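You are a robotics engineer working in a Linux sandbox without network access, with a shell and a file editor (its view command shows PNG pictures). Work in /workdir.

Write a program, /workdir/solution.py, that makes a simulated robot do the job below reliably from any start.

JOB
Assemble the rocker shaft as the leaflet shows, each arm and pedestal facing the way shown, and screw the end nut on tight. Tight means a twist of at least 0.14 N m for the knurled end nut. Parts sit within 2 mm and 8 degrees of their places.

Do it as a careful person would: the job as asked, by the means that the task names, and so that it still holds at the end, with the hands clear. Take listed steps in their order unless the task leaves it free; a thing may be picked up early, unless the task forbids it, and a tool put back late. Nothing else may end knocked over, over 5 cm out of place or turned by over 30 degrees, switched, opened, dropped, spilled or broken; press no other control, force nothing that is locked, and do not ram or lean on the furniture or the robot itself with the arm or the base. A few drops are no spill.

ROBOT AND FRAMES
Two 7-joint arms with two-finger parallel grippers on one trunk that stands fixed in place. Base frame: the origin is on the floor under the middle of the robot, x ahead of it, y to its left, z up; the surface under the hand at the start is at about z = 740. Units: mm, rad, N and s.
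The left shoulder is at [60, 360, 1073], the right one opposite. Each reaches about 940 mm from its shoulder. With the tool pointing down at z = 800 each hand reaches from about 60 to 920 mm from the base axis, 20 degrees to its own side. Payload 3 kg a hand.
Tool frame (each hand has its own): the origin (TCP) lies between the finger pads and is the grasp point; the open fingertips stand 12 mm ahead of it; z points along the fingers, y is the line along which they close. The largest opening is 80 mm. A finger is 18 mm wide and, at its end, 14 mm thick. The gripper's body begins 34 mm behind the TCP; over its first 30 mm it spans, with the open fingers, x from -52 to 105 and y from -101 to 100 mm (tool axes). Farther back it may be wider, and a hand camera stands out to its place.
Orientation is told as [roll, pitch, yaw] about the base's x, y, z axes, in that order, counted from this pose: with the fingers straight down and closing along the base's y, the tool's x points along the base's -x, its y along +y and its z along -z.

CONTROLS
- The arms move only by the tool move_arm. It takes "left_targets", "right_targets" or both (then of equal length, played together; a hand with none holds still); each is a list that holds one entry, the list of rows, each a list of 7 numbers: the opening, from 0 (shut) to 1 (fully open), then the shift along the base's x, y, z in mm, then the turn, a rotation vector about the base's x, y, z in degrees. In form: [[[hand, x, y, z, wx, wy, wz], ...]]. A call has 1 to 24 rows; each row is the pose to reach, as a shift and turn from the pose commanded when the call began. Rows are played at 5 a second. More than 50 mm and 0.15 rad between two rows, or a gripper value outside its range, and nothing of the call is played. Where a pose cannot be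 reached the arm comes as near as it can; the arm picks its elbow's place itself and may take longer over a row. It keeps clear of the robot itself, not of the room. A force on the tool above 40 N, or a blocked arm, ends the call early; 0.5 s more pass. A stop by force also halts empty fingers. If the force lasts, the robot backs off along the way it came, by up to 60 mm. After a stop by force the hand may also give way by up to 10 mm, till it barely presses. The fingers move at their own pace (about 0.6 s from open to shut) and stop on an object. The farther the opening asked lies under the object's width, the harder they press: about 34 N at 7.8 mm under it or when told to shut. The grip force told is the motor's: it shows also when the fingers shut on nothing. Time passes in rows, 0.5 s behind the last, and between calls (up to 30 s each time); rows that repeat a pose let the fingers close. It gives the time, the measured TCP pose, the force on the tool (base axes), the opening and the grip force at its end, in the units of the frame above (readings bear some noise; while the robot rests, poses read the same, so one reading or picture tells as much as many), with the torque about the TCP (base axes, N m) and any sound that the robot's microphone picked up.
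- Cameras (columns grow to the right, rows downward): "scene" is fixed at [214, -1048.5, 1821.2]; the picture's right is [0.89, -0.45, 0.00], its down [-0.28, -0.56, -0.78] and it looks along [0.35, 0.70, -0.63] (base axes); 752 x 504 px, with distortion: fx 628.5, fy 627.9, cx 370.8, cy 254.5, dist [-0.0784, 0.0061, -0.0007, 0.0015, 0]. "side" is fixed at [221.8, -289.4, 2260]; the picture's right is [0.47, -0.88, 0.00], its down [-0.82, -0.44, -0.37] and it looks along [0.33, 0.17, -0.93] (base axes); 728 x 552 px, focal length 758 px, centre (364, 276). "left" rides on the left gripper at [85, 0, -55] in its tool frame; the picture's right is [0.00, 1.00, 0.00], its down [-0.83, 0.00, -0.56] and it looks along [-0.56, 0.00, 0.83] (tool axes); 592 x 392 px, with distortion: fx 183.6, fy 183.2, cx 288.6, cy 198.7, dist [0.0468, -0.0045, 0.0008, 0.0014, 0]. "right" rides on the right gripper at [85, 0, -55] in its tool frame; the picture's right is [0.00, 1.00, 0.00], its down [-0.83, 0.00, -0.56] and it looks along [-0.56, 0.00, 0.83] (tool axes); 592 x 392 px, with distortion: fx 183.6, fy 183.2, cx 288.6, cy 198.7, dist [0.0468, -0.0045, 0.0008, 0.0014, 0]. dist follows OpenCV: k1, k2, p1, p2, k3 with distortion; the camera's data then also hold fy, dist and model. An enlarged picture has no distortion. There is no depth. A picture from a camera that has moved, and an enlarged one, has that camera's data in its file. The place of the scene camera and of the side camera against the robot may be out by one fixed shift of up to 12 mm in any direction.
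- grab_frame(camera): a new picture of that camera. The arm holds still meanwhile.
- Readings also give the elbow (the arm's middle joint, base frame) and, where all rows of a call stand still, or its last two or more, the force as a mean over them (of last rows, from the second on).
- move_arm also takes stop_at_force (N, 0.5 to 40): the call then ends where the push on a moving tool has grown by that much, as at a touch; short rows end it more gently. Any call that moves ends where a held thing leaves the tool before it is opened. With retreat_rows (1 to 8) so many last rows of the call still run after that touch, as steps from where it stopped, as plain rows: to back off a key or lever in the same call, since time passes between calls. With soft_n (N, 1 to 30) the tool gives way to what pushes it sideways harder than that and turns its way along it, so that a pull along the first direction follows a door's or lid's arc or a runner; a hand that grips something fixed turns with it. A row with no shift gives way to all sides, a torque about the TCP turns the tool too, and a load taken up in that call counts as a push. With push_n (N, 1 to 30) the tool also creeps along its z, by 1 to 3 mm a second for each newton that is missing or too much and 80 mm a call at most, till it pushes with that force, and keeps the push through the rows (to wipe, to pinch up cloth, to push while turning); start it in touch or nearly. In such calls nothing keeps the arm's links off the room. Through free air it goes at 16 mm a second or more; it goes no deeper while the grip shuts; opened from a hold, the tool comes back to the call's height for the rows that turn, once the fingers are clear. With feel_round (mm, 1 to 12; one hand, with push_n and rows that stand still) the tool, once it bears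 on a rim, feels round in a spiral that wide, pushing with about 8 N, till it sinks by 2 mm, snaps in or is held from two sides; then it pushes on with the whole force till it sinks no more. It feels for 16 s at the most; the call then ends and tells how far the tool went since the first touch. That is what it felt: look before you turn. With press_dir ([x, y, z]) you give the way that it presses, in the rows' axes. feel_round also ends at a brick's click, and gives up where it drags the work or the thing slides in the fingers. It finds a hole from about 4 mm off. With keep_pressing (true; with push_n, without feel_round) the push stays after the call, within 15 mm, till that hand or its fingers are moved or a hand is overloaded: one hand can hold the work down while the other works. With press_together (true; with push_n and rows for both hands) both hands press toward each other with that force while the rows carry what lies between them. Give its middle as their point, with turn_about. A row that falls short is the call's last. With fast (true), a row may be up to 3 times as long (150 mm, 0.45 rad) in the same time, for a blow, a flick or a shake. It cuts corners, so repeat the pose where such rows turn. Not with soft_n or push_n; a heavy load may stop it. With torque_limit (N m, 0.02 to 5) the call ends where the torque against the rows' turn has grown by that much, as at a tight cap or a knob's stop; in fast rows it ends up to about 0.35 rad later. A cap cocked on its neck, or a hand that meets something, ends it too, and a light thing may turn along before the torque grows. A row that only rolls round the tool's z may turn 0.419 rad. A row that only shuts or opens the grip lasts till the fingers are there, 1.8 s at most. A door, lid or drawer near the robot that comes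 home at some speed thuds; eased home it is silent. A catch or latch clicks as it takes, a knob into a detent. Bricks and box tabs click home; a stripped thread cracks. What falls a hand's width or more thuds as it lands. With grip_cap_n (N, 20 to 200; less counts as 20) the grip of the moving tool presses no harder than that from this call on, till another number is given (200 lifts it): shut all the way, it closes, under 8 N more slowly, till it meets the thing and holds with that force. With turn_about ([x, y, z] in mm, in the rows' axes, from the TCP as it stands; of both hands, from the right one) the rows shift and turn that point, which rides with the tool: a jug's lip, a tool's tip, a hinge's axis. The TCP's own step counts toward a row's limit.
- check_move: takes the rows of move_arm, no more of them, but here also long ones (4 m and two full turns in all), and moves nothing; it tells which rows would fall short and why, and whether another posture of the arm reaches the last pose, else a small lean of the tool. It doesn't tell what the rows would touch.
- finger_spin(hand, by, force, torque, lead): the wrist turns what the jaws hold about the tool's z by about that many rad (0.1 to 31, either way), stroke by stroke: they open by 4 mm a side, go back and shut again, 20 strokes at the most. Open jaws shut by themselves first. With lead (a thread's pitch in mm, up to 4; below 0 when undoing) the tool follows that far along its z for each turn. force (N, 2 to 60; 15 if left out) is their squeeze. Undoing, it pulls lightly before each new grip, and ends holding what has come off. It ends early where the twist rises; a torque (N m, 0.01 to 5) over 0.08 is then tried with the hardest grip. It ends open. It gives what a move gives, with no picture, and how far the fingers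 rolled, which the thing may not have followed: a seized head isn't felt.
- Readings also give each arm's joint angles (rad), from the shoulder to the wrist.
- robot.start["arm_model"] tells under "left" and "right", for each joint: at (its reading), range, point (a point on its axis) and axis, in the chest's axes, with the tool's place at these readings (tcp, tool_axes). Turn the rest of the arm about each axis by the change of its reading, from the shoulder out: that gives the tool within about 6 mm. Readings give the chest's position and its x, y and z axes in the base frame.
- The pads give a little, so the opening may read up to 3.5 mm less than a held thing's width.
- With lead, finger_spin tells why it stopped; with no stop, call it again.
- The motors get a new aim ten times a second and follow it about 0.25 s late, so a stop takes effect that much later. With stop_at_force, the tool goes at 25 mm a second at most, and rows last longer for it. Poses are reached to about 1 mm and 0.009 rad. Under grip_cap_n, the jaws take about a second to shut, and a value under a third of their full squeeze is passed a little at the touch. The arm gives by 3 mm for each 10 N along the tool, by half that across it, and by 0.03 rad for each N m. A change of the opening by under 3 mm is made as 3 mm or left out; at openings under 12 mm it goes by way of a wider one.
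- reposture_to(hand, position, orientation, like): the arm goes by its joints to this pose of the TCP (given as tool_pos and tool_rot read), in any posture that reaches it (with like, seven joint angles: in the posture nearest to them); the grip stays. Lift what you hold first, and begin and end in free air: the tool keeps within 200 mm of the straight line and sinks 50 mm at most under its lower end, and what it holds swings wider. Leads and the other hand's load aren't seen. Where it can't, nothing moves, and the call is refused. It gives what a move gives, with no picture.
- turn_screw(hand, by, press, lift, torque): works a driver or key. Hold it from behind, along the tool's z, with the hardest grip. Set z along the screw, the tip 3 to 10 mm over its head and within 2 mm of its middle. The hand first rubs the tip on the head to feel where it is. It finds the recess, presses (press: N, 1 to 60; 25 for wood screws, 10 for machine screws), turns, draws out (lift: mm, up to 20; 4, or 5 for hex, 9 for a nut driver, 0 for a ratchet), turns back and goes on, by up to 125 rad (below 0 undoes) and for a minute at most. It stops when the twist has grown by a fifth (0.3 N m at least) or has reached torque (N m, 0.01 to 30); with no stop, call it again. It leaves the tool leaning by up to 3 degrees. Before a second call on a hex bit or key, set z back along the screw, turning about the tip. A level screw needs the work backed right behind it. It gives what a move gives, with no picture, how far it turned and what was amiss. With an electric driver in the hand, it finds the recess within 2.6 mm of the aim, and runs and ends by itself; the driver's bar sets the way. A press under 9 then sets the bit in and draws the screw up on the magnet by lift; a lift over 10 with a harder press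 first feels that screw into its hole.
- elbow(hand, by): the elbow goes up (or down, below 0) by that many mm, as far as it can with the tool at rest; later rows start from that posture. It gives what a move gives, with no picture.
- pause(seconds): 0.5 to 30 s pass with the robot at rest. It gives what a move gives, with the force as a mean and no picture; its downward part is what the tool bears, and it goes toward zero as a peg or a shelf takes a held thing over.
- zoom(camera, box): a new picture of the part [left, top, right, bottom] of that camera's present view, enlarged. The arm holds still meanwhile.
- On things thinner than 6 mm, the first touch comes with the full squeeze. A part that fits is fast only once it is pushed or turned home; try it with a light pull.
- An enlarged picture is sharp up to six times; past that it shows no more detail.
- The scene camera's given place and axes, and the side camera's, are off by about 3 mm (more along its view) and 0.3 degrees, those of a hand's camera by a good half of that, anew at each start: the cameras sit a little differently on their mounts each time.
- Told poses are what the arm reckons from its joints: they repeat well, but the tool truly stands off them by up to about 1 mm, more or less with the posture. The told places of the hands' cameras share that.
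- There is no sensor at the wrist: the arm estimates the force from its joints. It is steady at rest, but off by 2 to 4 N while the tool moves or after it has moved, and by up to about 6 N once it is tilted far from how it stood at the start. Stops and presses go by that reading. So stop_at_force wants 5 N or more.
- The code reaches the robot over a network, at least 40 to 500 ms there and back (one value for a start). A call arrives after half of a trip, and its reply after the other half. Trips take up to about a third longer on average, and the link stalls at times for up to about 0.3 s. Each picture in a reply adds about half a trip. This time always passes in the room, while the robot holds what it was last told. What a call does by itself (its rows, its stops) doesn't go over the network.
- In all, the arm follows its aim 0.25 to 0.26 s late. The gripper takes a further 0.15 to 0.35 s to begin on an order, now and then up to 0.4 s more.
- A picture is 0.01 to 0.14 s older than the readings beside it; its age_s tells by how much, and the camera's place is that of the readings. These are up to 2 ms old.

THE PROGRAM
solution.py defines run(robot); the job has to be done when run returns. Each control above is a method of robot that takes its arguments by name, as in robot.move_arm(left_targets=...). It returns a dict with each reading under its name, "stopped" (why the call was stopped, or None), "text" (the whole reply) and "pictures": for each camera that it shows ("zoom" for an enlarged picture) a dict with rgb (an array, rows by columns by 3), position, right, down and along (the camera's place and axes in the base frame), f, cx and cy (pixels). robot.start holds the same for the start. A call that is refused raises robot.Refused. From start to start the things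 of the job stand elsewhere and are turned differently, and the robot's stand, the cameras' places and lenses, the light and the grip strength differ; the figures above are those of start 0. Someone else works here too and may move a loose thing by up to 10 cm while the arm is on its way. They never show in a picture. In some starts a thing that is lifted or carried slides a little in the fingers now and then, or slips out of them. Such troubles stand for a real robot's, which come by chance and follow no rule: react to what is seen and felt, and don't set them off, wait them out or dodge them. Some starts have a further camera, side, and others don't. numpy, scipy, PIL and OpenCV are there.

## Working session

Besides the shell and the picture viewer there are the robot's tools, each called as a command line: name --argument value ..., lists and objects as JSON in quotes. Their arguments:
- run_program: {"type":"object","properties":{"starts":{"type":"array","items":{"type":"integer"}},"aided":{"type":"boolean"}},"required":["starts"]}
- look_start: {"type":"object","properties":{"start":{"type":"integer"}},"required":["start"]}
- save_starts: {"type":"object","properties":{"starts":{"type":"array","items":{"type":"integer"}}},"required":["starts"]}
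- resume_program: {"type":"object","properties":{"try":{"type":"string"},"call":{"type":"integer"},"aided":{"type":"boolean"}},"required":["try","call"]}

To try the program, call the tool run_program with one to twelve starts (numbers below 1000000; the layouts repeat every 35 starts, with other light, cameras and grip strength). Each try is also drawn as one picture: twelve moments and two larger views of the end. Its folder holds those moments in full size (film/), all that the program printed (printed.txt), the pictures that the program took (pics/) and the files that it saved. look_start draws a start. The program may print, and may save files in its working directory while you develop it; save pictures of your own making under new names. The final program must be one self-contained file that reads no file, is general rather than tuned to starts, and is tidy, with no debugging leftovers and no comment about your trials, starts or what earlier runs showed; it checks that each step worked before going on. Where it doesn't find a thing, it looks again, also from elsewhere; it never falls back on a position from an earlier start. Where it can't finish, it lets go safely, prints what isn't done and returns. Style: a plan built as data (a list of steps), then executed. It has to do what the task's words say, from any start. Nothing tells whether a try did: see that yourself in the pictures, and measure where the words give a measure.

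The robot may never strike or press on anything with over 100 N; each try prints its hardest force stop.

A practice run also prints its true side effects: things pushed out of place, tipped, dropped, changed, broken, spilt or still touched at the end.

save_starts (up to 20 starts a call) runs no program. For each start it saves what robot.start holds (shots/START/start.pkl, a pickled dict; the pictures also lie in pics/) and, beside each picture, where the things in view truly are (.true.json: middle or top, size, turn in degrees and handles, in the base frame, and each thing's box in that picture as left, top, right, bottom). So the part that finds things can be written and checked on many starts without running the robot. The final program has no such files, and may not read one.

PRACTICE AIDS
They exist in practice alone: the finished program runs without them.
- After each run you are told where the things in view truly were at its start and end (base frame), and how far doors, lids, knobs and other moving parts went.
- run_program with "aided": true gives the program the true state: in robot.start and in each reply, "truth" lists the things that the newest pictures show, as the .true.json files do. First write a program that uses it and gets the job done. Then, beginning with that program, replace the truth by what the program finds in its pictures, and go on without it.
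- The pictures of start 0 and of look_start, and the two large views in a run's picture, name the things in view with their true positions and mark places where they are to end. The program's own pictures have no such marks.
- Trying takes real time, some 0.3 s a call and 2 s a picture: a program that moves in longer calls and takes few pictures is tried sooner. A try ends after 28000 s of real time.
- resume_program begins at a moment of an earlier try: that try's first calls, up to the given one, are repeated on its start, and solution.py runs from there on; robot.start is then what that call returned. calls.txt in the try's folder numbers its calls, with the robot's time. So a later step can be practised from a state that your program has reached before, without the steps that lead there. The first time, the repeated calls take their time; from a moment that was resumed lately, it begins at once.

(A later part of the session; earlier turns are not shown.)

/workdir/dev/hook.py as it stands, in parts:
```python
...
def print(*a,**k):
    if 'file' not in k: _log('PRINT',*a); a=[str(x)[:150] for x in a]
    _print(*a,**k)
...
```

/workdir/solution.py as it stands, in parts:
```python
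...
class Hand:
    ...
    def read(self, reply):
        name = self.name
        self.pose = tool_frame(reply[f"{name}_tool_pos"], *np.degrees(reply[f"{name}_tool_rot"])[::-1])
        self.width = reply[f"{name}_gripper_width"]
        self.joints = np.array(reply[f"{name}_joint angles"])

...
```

run_program --starts '[431246,686757,886426,928861,436220,11129,852254,737218,96951,938587]'

```text
start 431246: the program ran to its end; ended at 810 s after 415 calls; force stops 0; side effects: none; picture: runs/038_start431246/film.png
truly, at the start (base frame, mm): shaft washer middle [777.0, -127.0, 756.0], turned -88.0 degrees; red rocker arm middle [599.0, 395.0, 749.0], turned 179.0 degrees; shaft pedestal middle [441.0, 245.0, 751.0], turned -32.0 degrees; blue rocker arm middle [730.0, 371.0, 749.0], turned 134.0 degrees; shaft washer middle [766.0, -64.0, 756.0], turned -77.0 degrees; spacer spring middle [835.0, 1.0, 752.0], turned -137.0 degrees; shaft washer middle [718.0, -138.0, 756.0], turned -80.0 degrees; blue rocker arm middle [682.0, 256.0, 749.0], turned -100.0 degrees; shaft pedestal middle [598.0, -62.0, 751.0], turned -5.0 degrees; red rocker arm middle [566.0, 220.0, 749.0], turned 95.0 degrees; shaft washer middle [707.0, -75.0, 756.0], turned -86.0 degrees; knurled end nut middle [535.0, -19.0, 749.0], turned -11.0 degrees
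truly, at the end (base frame, mm): shaft washer middle [670.0, 70.0, 924.0], turned -87.0 degrees; red rocker arm middle [668.0, 76.0, 786.0], turned -91.0 degrees; shaft pedestal middle [678.0, 70.0, 894.0], turned -91.0 degrees; blue rocker arm middle [668.0, 76.0, 874.0], turned -90.0 degrees; shaft washer middle [670.0, 70.0, 775.0], turned -78.0 degrees; spacer spring middle [670.0, 71.0, 850.0], turned 97.0 degrees; shaft washer middle [670.0, 70.0, 863.0], turned -77.0 degrees; blue rocker arm middle [668.0, 76.0, 826.0], turned -89.0 degrees; shaft pedestal middle [678.0, 69.0, 806.0], turned -92.0 degrees; red rocker arm middle [668.0, 76.0, 914.0], turned -89.0 degrees; shaft washer middle [670.0, 70.0, 836.0], turned -86.0 degrees; knurled end nut middle [670.0, 70.0, 936.0], turned -12.0 degrees
Done: the rocker shaft is assembled and its nut is tight.

start 686757: the program ran to its end; ended at 910 s after 409 calls; force stops 0; side effects: none; picture: runs/038_start686757/film.png
truly, at the start (base frame, mm): shaft washer middle [829.0, -136.0, 756.0], turned -72.0 degrees; red rocker arm middle [501.0, 312.0, 749.0], turned 102.0 degrees; shaft pedestal middle [797.0, 246.0, 751.0], turned -160.0 degrees; blue rocker arm middle [586.0, 350.0, 749.0], turned 121.0 degrees; shaft washer middle [801.0, -78.0, 756.0], turned -61.0 degrees; spacer spring middle [711.0, -262.0, 752.0], turned -179.0 degrees; shaft washer middle [775.0, -162.0, 756.0], turned -64.0 degrees; blue rocker arm middle [459.0, 131.0, 749.0], turned -152.0 degrees; shaft pedestal middle [667.0, -60.0, 751.0], turned 78.0 degrees; red rocker arm middle [694.0, 287.0, 749.0], turned 39.0 degrees; shaft washer middle [747.0, -105.0, 756.0], turned -70.0 degrees; knurled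 end nut middle [562.0, -91.0, 749.0], turned -29.0 degrees; washer rack middle [788.0, -120.0, 749.0], turned -64.0 degrees
truly, at the end (base frame, mm): shaft washer middle [720.0, 71.0, 924.0], turned -11.0 degrees; red rocker arm middle [718.0, 76.0, 914.0], turned -88.0 degrees; shaft pedestal middle [728.0, 71.0, 806.0], turned -89.0 degrees; blue rocker arm middle [718.0, 76.0, 874.0], turned -90.0 degrees; shaft washer middle [720.0, 70.0, 863.0], turned -50.0 degrees; spacer spring middle [720.0, 71.0, 850.0], turned -175.0 degrees; shaft washer middle [720.0, 70.0, 775.0], turned -94.0 degrees; blue rocker arm middle [718.0, 76.0, 826.0], turned -91.0 degrees; shaft pedestal middle [728.0, 70.0, 894.0], turned -91.0 degrees; red rocker arm middle [718.0, 76.0, 786.0], turned -89.0 degrees; shaft washer middle [720.0, 71.0, 836.0], turned -69.0 degrees; knurled end nut middle [720.0, 70.0, 936.0], turned -29.0 degrees
thread red arm - the jaws did not shut on the red arm
Done: the rocker shaft is assembled and its nut is tight.

start 886426: the program ran to its end; ended at 952 s after 528 calls; force stops 0; side effects: none; picture: runs/038_start886426/film.png
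truly, at the start (base frame, mm): shaft washer middle [787.0, -107.0, 756.0], turned -77.0 degrees; red rocker arm middle [719.0, 388.0, 749.0], turned 99.0 degrees; shaft pedestal middle [657.0, 340.0, 751.0], turned 77.0 degrees; blue rocker arm middle [570.0, 189.0, 749.0], turned -26.0 degrees; shaft washer middle [764.0, -48.0, 756.0], turned -66.0 degrees; spacer spring middle [531.0, -133.0, 752.0], turned -104.0 degrees; shaft washer middle [731.0, -129.0, 756.0], turned -69.0 degrees; blue rocker arm middle [565.0, 403.0, 749.0], turned 85.0 degrees; shaft pedestal middle [844.0, 125.0, 751.0], turned -44.0 degrees; red rocker arm middle [595.0, -74.0, 749.0], turned -83.0 degrees; shaft washer middle [708.0, -69.0, 756.0], turned -75.0 degrees; knurled end nut middle [795.0, 35.0, 749.0], turned -151.0 degrees
truly, at the end (base frame, mm): shaft washer middle [670.0, 70.0, 863.0], turned -79.0 degrees; red rocker arm middle [668.0, 76.0, 914.0], turned -90.0 degrees; shaft pedestal middle [678.0, 71.0, 894.0], turned -89.0 degrees; blue rocker arm middle [668.0, 77.0, 826.0], turned -92.0 degrees; shaft washer middle [670.0, 70.0, 775.0], turned 140.0 degrees; spacer spring middle [670.0, 70.0, 850.0], turned -103.0 degrees; shaft washer middle [670.0, 70.0, 924.0], turned -69.0 degrees; blue rocker arm middle [668.0, 76.0, 874.0], turned -90.0 degrees; shaft pedestal middle [678.0, 70.0, 806.0], turned -91.0 degrees; red rocker arm middle [668.0, 76.0, 786.0], turned -94.0 degrees; shaft washer middle [670.0, 70.0, 836.0], turned -63.0 degrees; knurled end nut middle [670.0, 70.0, 936.0], turned -28.0 degrees
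thread red arm - the red arm slipped from the fingers
Done: the rocker shaft is assembled and its nut is tight.

start 928861: the program ran to its end; ended at 908 s after 413 calls; force stops 0; side effects: none; picture: runs/038_start928861/film.png
truly, at the start (base frame, mm): shaft washer middle [732.0, -172.0, 756.0], turned -115.0 degrees; red rocker arm middle [624.0, 263.0, 749.0], turned 74.0 degrees; shaft pedestal middle [819.0, 70.0, 751.0], turned 71.0 degrees; blue rocker arm middle [597.0, 428.0, 749.0], turned -94.0 degrees; shaft washer middle [751.0, -111.0, 756.0], turned -104.0 degrees; spacer spring middle [553.0, -143.0, 752.0], turned -10.0 degrees; shaft washer middle [674.0, -155.0, 756.0], turned -107.0 degrees; blue rocker arm middle [685.0, 303.0, 749.0], turned -88.0 degrees; shaft pedestal middle [730.0, 217.0, 751.0], turned 67.0 degrees; red rocker arm middle [555.0, 6.0, 749.0], turned -113.0 degrees; shaft washer middle [693.0, -93.0, 756.0], turned -113.0 degrees; knurled end nut middle [512.0, 133.0, 749.0], turned -73.0 degrees
truly, at the end (base frame, mm): shaft washer middle [670.0, 70.0, 863.0], turned -129.0 degrees; red rocker arm middle [669.0, 77.0, 914.0], turned -92.0 degrees; shaft pedestal middle [678.0, 70.0, 894.0], turned -91.0 degrees; blue rocker arm middle [667.0, 76.0, 826.0], turned -88.0 degrees; shaft washer middle [670.0, 70.0, 836.0], turned -103.0 degrees; spacer spring middle [670.0, 71.0, 850.0], turned -11.0 degrees; shaft washer middle [670.0, 71.0, 924.0], turned -103.0 degrees; blue rocker arm middle [668.0, 76.0, 874.0], turned -89.0 degrees; shaft pedestal middle [678.0, 71.0, 806.0], turned -88.0 degrees; red rocker arm middle [669.0, 77.0, 786.0], turned -93.0 degrees; shaft washer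 middle [670.0, 71.0, 775.0], turned 31.0 degrees; knurled end nut middle [670.0, 70.0, 936.0], turned -73.0 degrees
Done: the rocker shaft is assembled and its nut is tight.

start 436220: the program ran to its end; ended at 791 s after 429 calls; force stops 0; side effects: none; picture: runs/038_start436220/film.png
truly, at the start (base frame, mm): shaft washer middle [790.0, -252.0, 756.0], turned -80.0 degrees; red rocker arm middle [483.0, 213.0, 749.0], turned 46.0 degrees; shaft pedestal middle [700.0, 153.0, 751.0], turned 73.0 degrees; blue rocker arm middle [633.0, 281.0, 749.0], turned -124.0 degrees; shaft washer middle [770.0, -191.0, 756.0], turned -69.0 degrees; spacer spring middle [649.0, -262.0, 752.0], turned 104.0 degrees; shaft washer middle [734.0, -271.0, 756.0], turned -72.0 degrees; blue rocker arm middle [485.0, -57.0, 749.0], turned -57.0 degrees; shaft pedestal middle [569.0, -134.0, 751.0], turned -25.0 degrees; red rocker arm middle [615.0, 55.0, 749.0], turned -154.0 degrees; shaft washer middle [713.0, -210.0, 756.0], turned -78.0 degrees; knurled end nut middle [465.0, -171.0, 749.0], turned -137.0 degrees
truly, at the end (base frame, mm): shaft washer middle [670.0, -80.0, 775.0], turned -112.0 degrees; red rocker arm middle [669.0, -74.0, 914.0], turned -92.0 degrees; shaft pedestal middle [678.0, -81.0, 894.0], turned -93.0 degrees; blue rocker arm middle [669.0, -74.0, 874.0], turned -92.0 degrees; shaft washer middle [670.0, -80.0, 924.0], turned -13.0 degrees; spacer spring middle [670.0, -80.0, 850.0], turned 103.0 degrees; shaft washer middle [670.0, -80.0, 836.0], turned -65.0 degrees; blue rocker arm middle [669.0, -74.0, 826.0], turned -92.0 degrees; shaft pedestal middle [678.0, -80.0, 806.0], turned -90.0 degrees;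 red rocker arm middle [668.0, -74.0, 786.0], turned -92.0 degrees; shaft washer middle [670.0, -80.0, 863.0], turned -47.0 degrees; knurled end nut middle [670.0, -80.0, 936.0], turned -138.0 degrees
Done: the rocker shaft is assembled and its nut is tight.

start 11129: the program ran to its end; ended at 730 s after 384 calls; force stops 0; side effects: none; picture: runs/038_start11129/film.png
truly, at the start (base frame, mm): shaft washer middle [806.0, -187.0, 756.0], turned -109.0 degrees; red rocker arm middle [600.0, 97.0, 749.0], turned -179.0 degrees; shaft pedestal middle [510.0, 309.0, 751.0], turned -72.0 degrees; blue rocker arm middle [485.0, 154.0, 749.0], turned 137.0 degrees; shaft washer middle [818.0, -125.0, 756.0], turned -98.0 degrees; spacer spring middle [577.0, -95.0, 752.0], turned -48.0 degrees; shaft washer middle [747.0, -175.0, 756.0], turned -101.0 degrees; blue rocker arm middle [655.0, 195.0, 749.0], turned 5.0 degrees; shaft pedestal middle [576.0, -15.0, 751.0], turned -179.0 degrees; red rocker arm middle [764.0, 205.0, 749.0], turned -54.0 degrees; shaft washer middle [760.0, -113.0, 756.0], turned -107.0 degrees; knurled end nut middle [651.0, -192.0, 749.0], turned -56.0 degrees
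truly, at the end (base frame, mm): shaft washer middle [720.0, 20.0, 836.0], turned -109.0 degrees; red rocker arm middle [717.0, 26.0, 786.0], turned -88.0 degrees; shaft pedestal middle [728.0, 20.0, 894.0], turned -91.0 degrees; blue rocker arm middle [718.0, 27.0, 874.0], turned -90.0 degrees; shaft washer middle [720.0, 21.0, 924.0], turned -38.0 degrees; spacer spring middle [720.0, 20.0, 850.0], turned -66.0 degrees; shaft washer middle [720.0, 21.0, 775.0], turned -117.0 degrees; blue rocker arm middle [718.0, 27.0, 826.0], turned -92.0 degrees; shaft pedestal middle [728.0, 20.0, 806.0], turned -92.0 degrees; red rocker arm middle [718.0, 26.0, 914.0], turned -91.0 degrees; shaft washer middle [720.0, 21.0, 863.0], turned -77.0 degrees; knurled end nut middle [720.0, 20.0, 936.0], turned -56.0 degrees
Done: the rocker shaft is assembled and its nut is tight.

start 852254: the program ran to its end; ended at 973 s after 428 calls; force stops 0; side effects: none; picture: runs/038_start852254/film.png
truly, at the start (base frame, mm): shaft washer middle [799.0, -199.0, 756.0], turned -103.0 degrees; red rocker arm middle [446.0, 77.0, 749.0], turned -89.0 degrees; shaft pedestal middle [751.0, 182.0, 751.0], turned 76.0 degrees; blue rocker arm middle [640.0, 357.0, 749.0], turned -6.0 degrees; shaft washer middle [805.0, -135.0, 756.0], turned -92.0 degrees; spacer spring middle [501.0, -250.0, 752.0], turned 109.0 degrees; shaft washer middle [740.0, -194.0, 756.0], turned -95.0 degrees; blue rocker arm middle [832.0, -43.0, 749.0], turned 33.0 degrees; shaft pedestal middle [548.0, -100.0, 751.0], turned 85.0 degrees; red rocker arm middle [669.0, 162.0, 749.0], turned -119.0 degrees; shaft washer middle [745.0, -130.0, 756.0], turned -101.0 degrees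; knurled end nut middle [670.0, -100.0, 749.0], turned 173.0 degrees; washer rack middle [772.0, -164.0, 749.0], turned -95.0 degrees
truly, at the end (base frame, mm): shaft washer middle [670.0, 20.0, 776.0], turned -103.0 degrees; red rocker arm middle [668.0, 26.0, 914.0], turned -89.0 degrees; shaft pedestal middle [678.0, 20.0, 894.0], turned -88.0 degrees; blue rocker arm middle [668.0, 26.0, 826.0], turned -89.0 degrees; shaft washer middle [670.0, 20.0, 836.0], turned -91.0 degrees; spacer spring middle [670.0, 20.0, 850.0], turned 99.0 degrees; shaft washer middle [670.0, 20.0, 924.0], turned -95.0 degrees; blue rocker arm middle [668.0, 26.0, 874.0], turned -90.0 degrees; shaft pedestal middle [678.0, 20.0, 806.0], turned -89.0 degrees; red rocker arm middle [668.0, 26.0, 786.0], turned -89.0 degrees; shaft washer middle [670.0, 20.0, 863.0], turned -103.0 degrees; knurled end nut middle [670.0, 20.0, 936.0], turned 145.0 degrees
Done: the rocker shaft is assembled and its nut is tight.

start 737218: the program ran to its end; ended at 864 s after 451 calls; force stops 0; side effects: none; picture: runs/038_start737218/film.png
truly, at the start (base frame, mm): shaft washer middle [710.0, -413.0, 756.0], turned -94.0 degrees; red rocker arm middle [638.0, 74.0, 749.0], turned -178.0 degrees; shaft pedestal middle [764.0, 140.0, 751.0], turned 96.0 degrees; blue rocker arm middle [853.0, -144.0, 749.0], turned -40.0 degrees; shaft washer middle [705.0, -349.0, 756.0], turned -83.0 degrees; spacer spring middle [750.0, -229.0, 752.0], turned -102.0 degrees; shaft washer middle [650.0, -418.0, 756.0], turned -86.0 degrees; blue rocker arm middle [756.0, 4.0, 749.0], turned -60.0 degrees; shaft pedestal middle [495.0, -346.0, 751.0], turned -104.0 degrees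; red rocker arm middle [549.0, 182.0, 749.0], turned 12.0 degrees; shaft washer middle [645.0, -354.0, 756.0], turned -92.0 degrees; knurled end nut middle [546.0, -453.0, 749.0], turned 174.0 degrees
truly, at the end (base frame, mm): shaft washer middle [670.0, -179.0, 775.0], turned -101.0 degrees; red rocker arm middle [669.0, -174.0, 786.0], turned -92.0 degrees; shaft pedestal middle [678.0, -180.0, 894.0], turned -89.0 degrees; blue rocker arm middle [668.0, -174.0, 826.0], turned -92.0 degrees; shaft washer middle [670.0, -180.0, 836.0], turned -89.0 degrees; spacer spring middle [670.0, -180.0, 850.0], turned 45.0 degrees; shaft washer middle [670.0, -180.0, 863.0], turned -90.0 degrees; blue rocker arm middle [669.0, -173.0, 874.0], turned -92.0 degrees; shaft pedestal middle [678.0, -180.0, 806.0], turned -89.0 degrees; red rocker arm middle [668.0, -174.0, 914.0], turned -89.0 degrees; shaft washer middle [670.0, -180.0, 924.0], turned -92.0 degrees; knurled end nut middle [670.0, -180.0, 936.0], turned 172.0 degrees
thread pedestal - the pedestal slipped from the fingers
Done: the rocker shaft is assembled and its nut is tight.

start 96951: the program ran to its end; ended at 719 s after 392 calls; force stops 0; side effects: none; picture: runs/038_start96951/film.png
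truly, at the start (base frame, mm): shaft washer middle [833.0, -273.0, 756.0], turned -84.0 degrees; red rocker arm middle [693.0, 200.0, 749.0], turned 133.0 degrees; shaft pedestal middle [795.0, 135.0, 751.0], turned -155.0 degrees; blue rocker arm middle [642.0, 19.0, 749.0], turned -163.0 degrees; shaft washer middle [817.0, -211.0, 756.0], turned -73.0 degrees; spacer spring middle [785.0, 56.0, 752.0], turned -130.0 degrees; shaft washer middle [775.0, -288.0, 756.0], turned -76.0 degrees; blue rocker arm middle [532.0, 19.0, 749.0], turned 71.0 degrees; shaft pedestal middle [653.0, -144.0, 751.0], turned 27.0 degrees; red rocker arm middle [777.0, 257.0, 749.0], turned -108.0 degrees; shaft washer middle [759.0, -226.0, 756.0], turned -82.0 degrees; knurled end nut middle [566.0, -118.0, 749.0], turned 8.0 degrees
truly, at the end (base frame, mm): shaft washer middle [770.0, -80.0, 775.0], turned -114.0 degrees; red rocker arm middle [768.0, -74.0, 914.0], turned -91.0 degrees; shaft pedestal middle [778.0, -80.0, 894.0], turned -89.0 degrees; blue rocker arm middle [768.0, -74.0, 826.0], turned -90.0 degrees; shaft washer middle [770.0, -80.0, 924.0], turned -12.0 degrees; spacer spring middle [770.0, -81.0, 850.0], turned -71.0 degrees; shaft washer middle [770.0, -80.0, 836.0], turned -74.0 degrees; blue rocker arm middle [768.0, -74.0, 874.0], turned -90.0 degrees; shaft pedestal middle [778.0, -80.0, 806.0], turned -90.0 degrees; red rocker arm middle [768.0, -74.0, 786.0], turned -89.0 degrees; shaft washer middle [770.0, -80.0, 863.0], turned -65.0 degrees; knurled end nut middle [770.0, -80.0, 936.0], turned 9.0 degrees
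Done: the rocker shaft is assembled and its nut is tight.

start 938587: the program ran to its end; ended at 790 s after 421 calls; force stops 0; side effects: none; picture: runs/038_start938587/film.png
truly, at the start (base frame, mm): shaft washer middle [780.0, -228.0, 756.0], turned -95.0 degrees; red rocker arm middle [842.0, -83.0, 749.0], turned 164.0 degrees; shaft pedestal middle [758.0, 198.0, 751.0], turned -176.0 degrees; blue rocker arm middle [493.0, 2.0, 749.0], turned 173.0 degrees; shaft washer middle [776.0, -165.0, 756.0], turned -84.0 degrees; spacer spring middle [533.0, -177.0, 752.0], turned -130.0 degrees; shaft washer middle [720.0, -232.0, 756.0], turned -87.0 degrees; blue rocker arm middle [772.0, 141.0, 749.0], turned 4.0 degrees; shaft pedestal middle [825.0, 320.0, 751.0], turned 73.0 degrees; red rocker arm middle [600.0, -175.0, 749.0], turned -115.0 degrees; shaft washer middle [716.0, -168.0, 756.0], turned -93.0 degrees; knurled end nut middle [619.0, -77.0, 749.0], turned 4.0 degrees
truly, at the end (base frame, mm): shaft washer middle [720.0, -30.0, 775.0], turned -95.0 degrees; red rocker arm middle [719.0, -23.0, 914.0], turned -93.0 degrees; shaft pedestal middle [728.0, -30.0, 806.0], turned -92.0 degrees; blue rocker arm middle [718.0, -24.0, 874.0], turned -92.0 degrees; shaft washer middle [720.0, -29.0, 863.0], turned -80.0 degrees; spacer spring middle [720.0, -30.0, 850.0], turned -116.0 degrees; shaft washer middle [720.0, -30.0, 836.0], turned -81.0 degrees; blue rocker arm middle [719.0, -23.0, 826.0], turned -94.0 degrees; shaft pedestal middle [728.0, -30.0, 894.0], turned -93.0 degrees; red rocker arm middle [718.0, -24.0, 786.0], turned -87.0 degrees; shaft washer middle [720.0, -29.0, 924.0], turned -68.0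 degrees; knurled end nut middle [720.0, -30.0, 936.0], turned 6.0 degrees
Done: the rocker shaft is assembled and its nut is tight.
```

```bash
cd /workdir && for r in runs/038_*; do cmp -s solution.py $r/solution.py && echo -n "same " || echo -n "DIFFERENT "; echo "$r: $(tr '\n' '|' < $r/printed.txt)"; done; ls runs/038_start886426/pics | tail -4; python3 - <<'E'
from PIL import Image
import glob
ims=[Image.open(sorted(glob.glob(r+'/pics/*zoom*.png'))[-1]).convert('RGB') for r in sorted(glob.glob('/workdir/runs/038_*'))]
W=Image.new('RGB',(5*320,2*420))
for k,i in enumerate(ims):
    i.thumbnail((320,420)); W.paste(i,(320*(k%5),420*(k//5)))
W.save('/tmp/m.png')
E
```

```text
same runs/038_start11129: Done: the rocker shaft is assembled and its nut is tight.|
same runs/038_start431246: Done: the rocker shaft is assembled and its nut is tight.|
same runs/038_start436220: Done: the rocker shaft is assembled and its nut is tight.|
same runs/038_start686757: thread red arm - the jaws did not shut on the red arm|Done: the rocker shaft is assembled and its nut is tight.|
same runs/038_start737218: thread pedestal - the pedestal slipped from the fingers|Done: the rocker shaft is assembled and its nut is tight.|
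same runs/038_start852254: Done: the rocker shaft is assembled and its nut is tight.|
same runs/038_start886426: thread red arm - the red arm slipped from the fingers|Done: the rocker shaft is assembled and its nut is tight.|
same runs/038_start928861: Done: the rocker shaft is assembled and its nut is tight.|
same runs/038_start938587: Done: the rocker shaft is assembled and its nut is tight.|
same runs/038_start96951: Done: the rocker shaft is assembled and its nut is tight.|
574_zoom.json
574_zoom.png
577_zoom.json
577_zoom.png
```

View /workdir/runs/038_start886426/film.png

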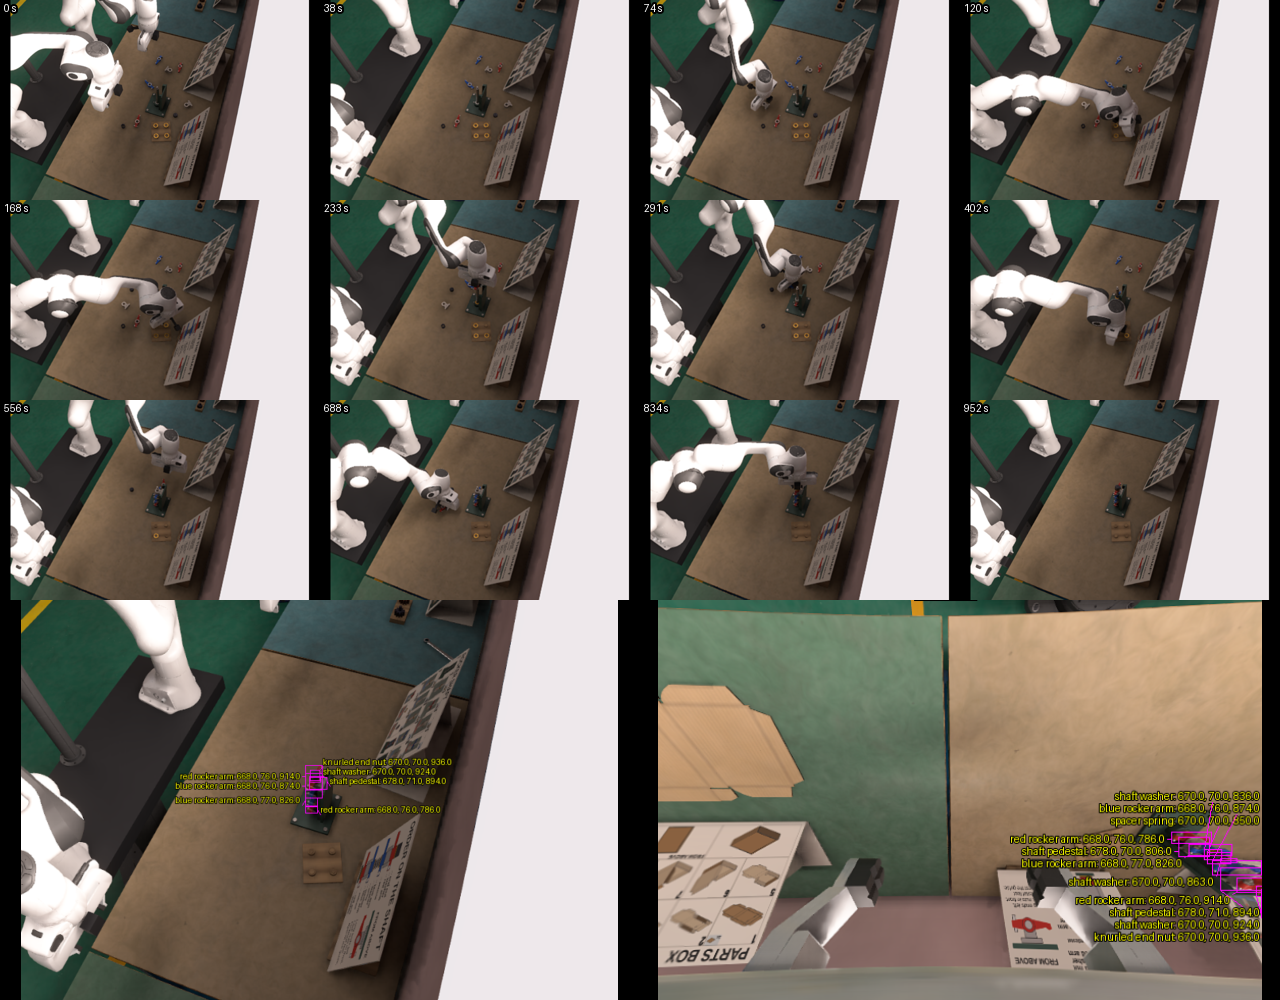

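View /tmp/m.png

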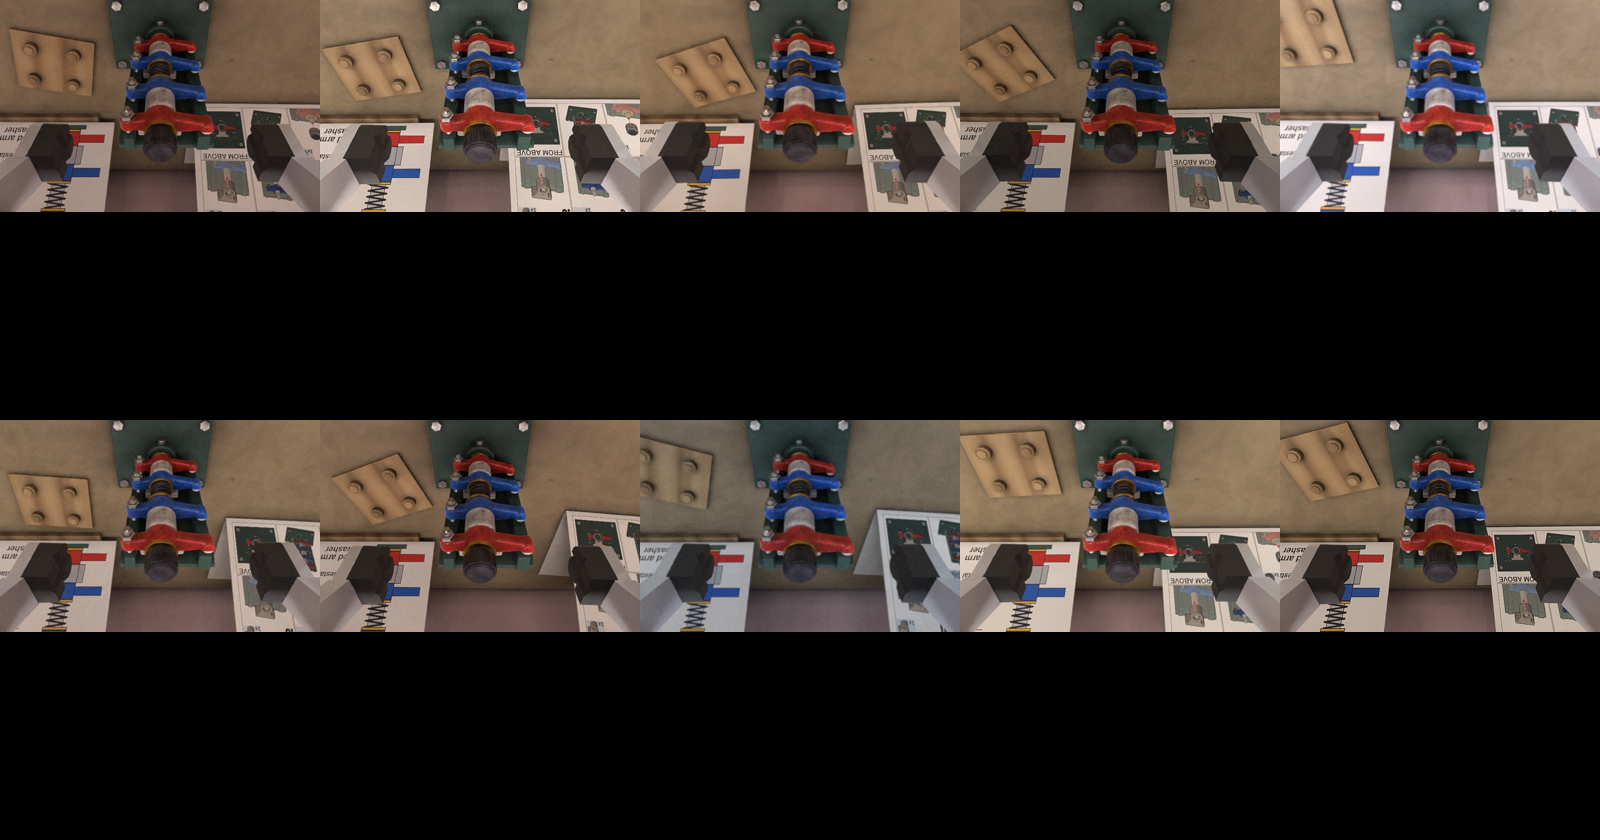

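```bash
cd /workdir && ls -la solution.py && wc -l solution.py && python3 -c "import ast;ast.parse(open('solution.py').read());print('parses')" && grep -nE "open\(|pickle|np\.load|imread|truth|imwrite" solution.py | head; ls -d */ | head -50
```

```text
-rw-r--r-- 1 agent agent 91546 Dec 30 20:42 solution.py
1893 solution.py
parses
dev/
pics/
runs/
shots/
src/
start0/
```

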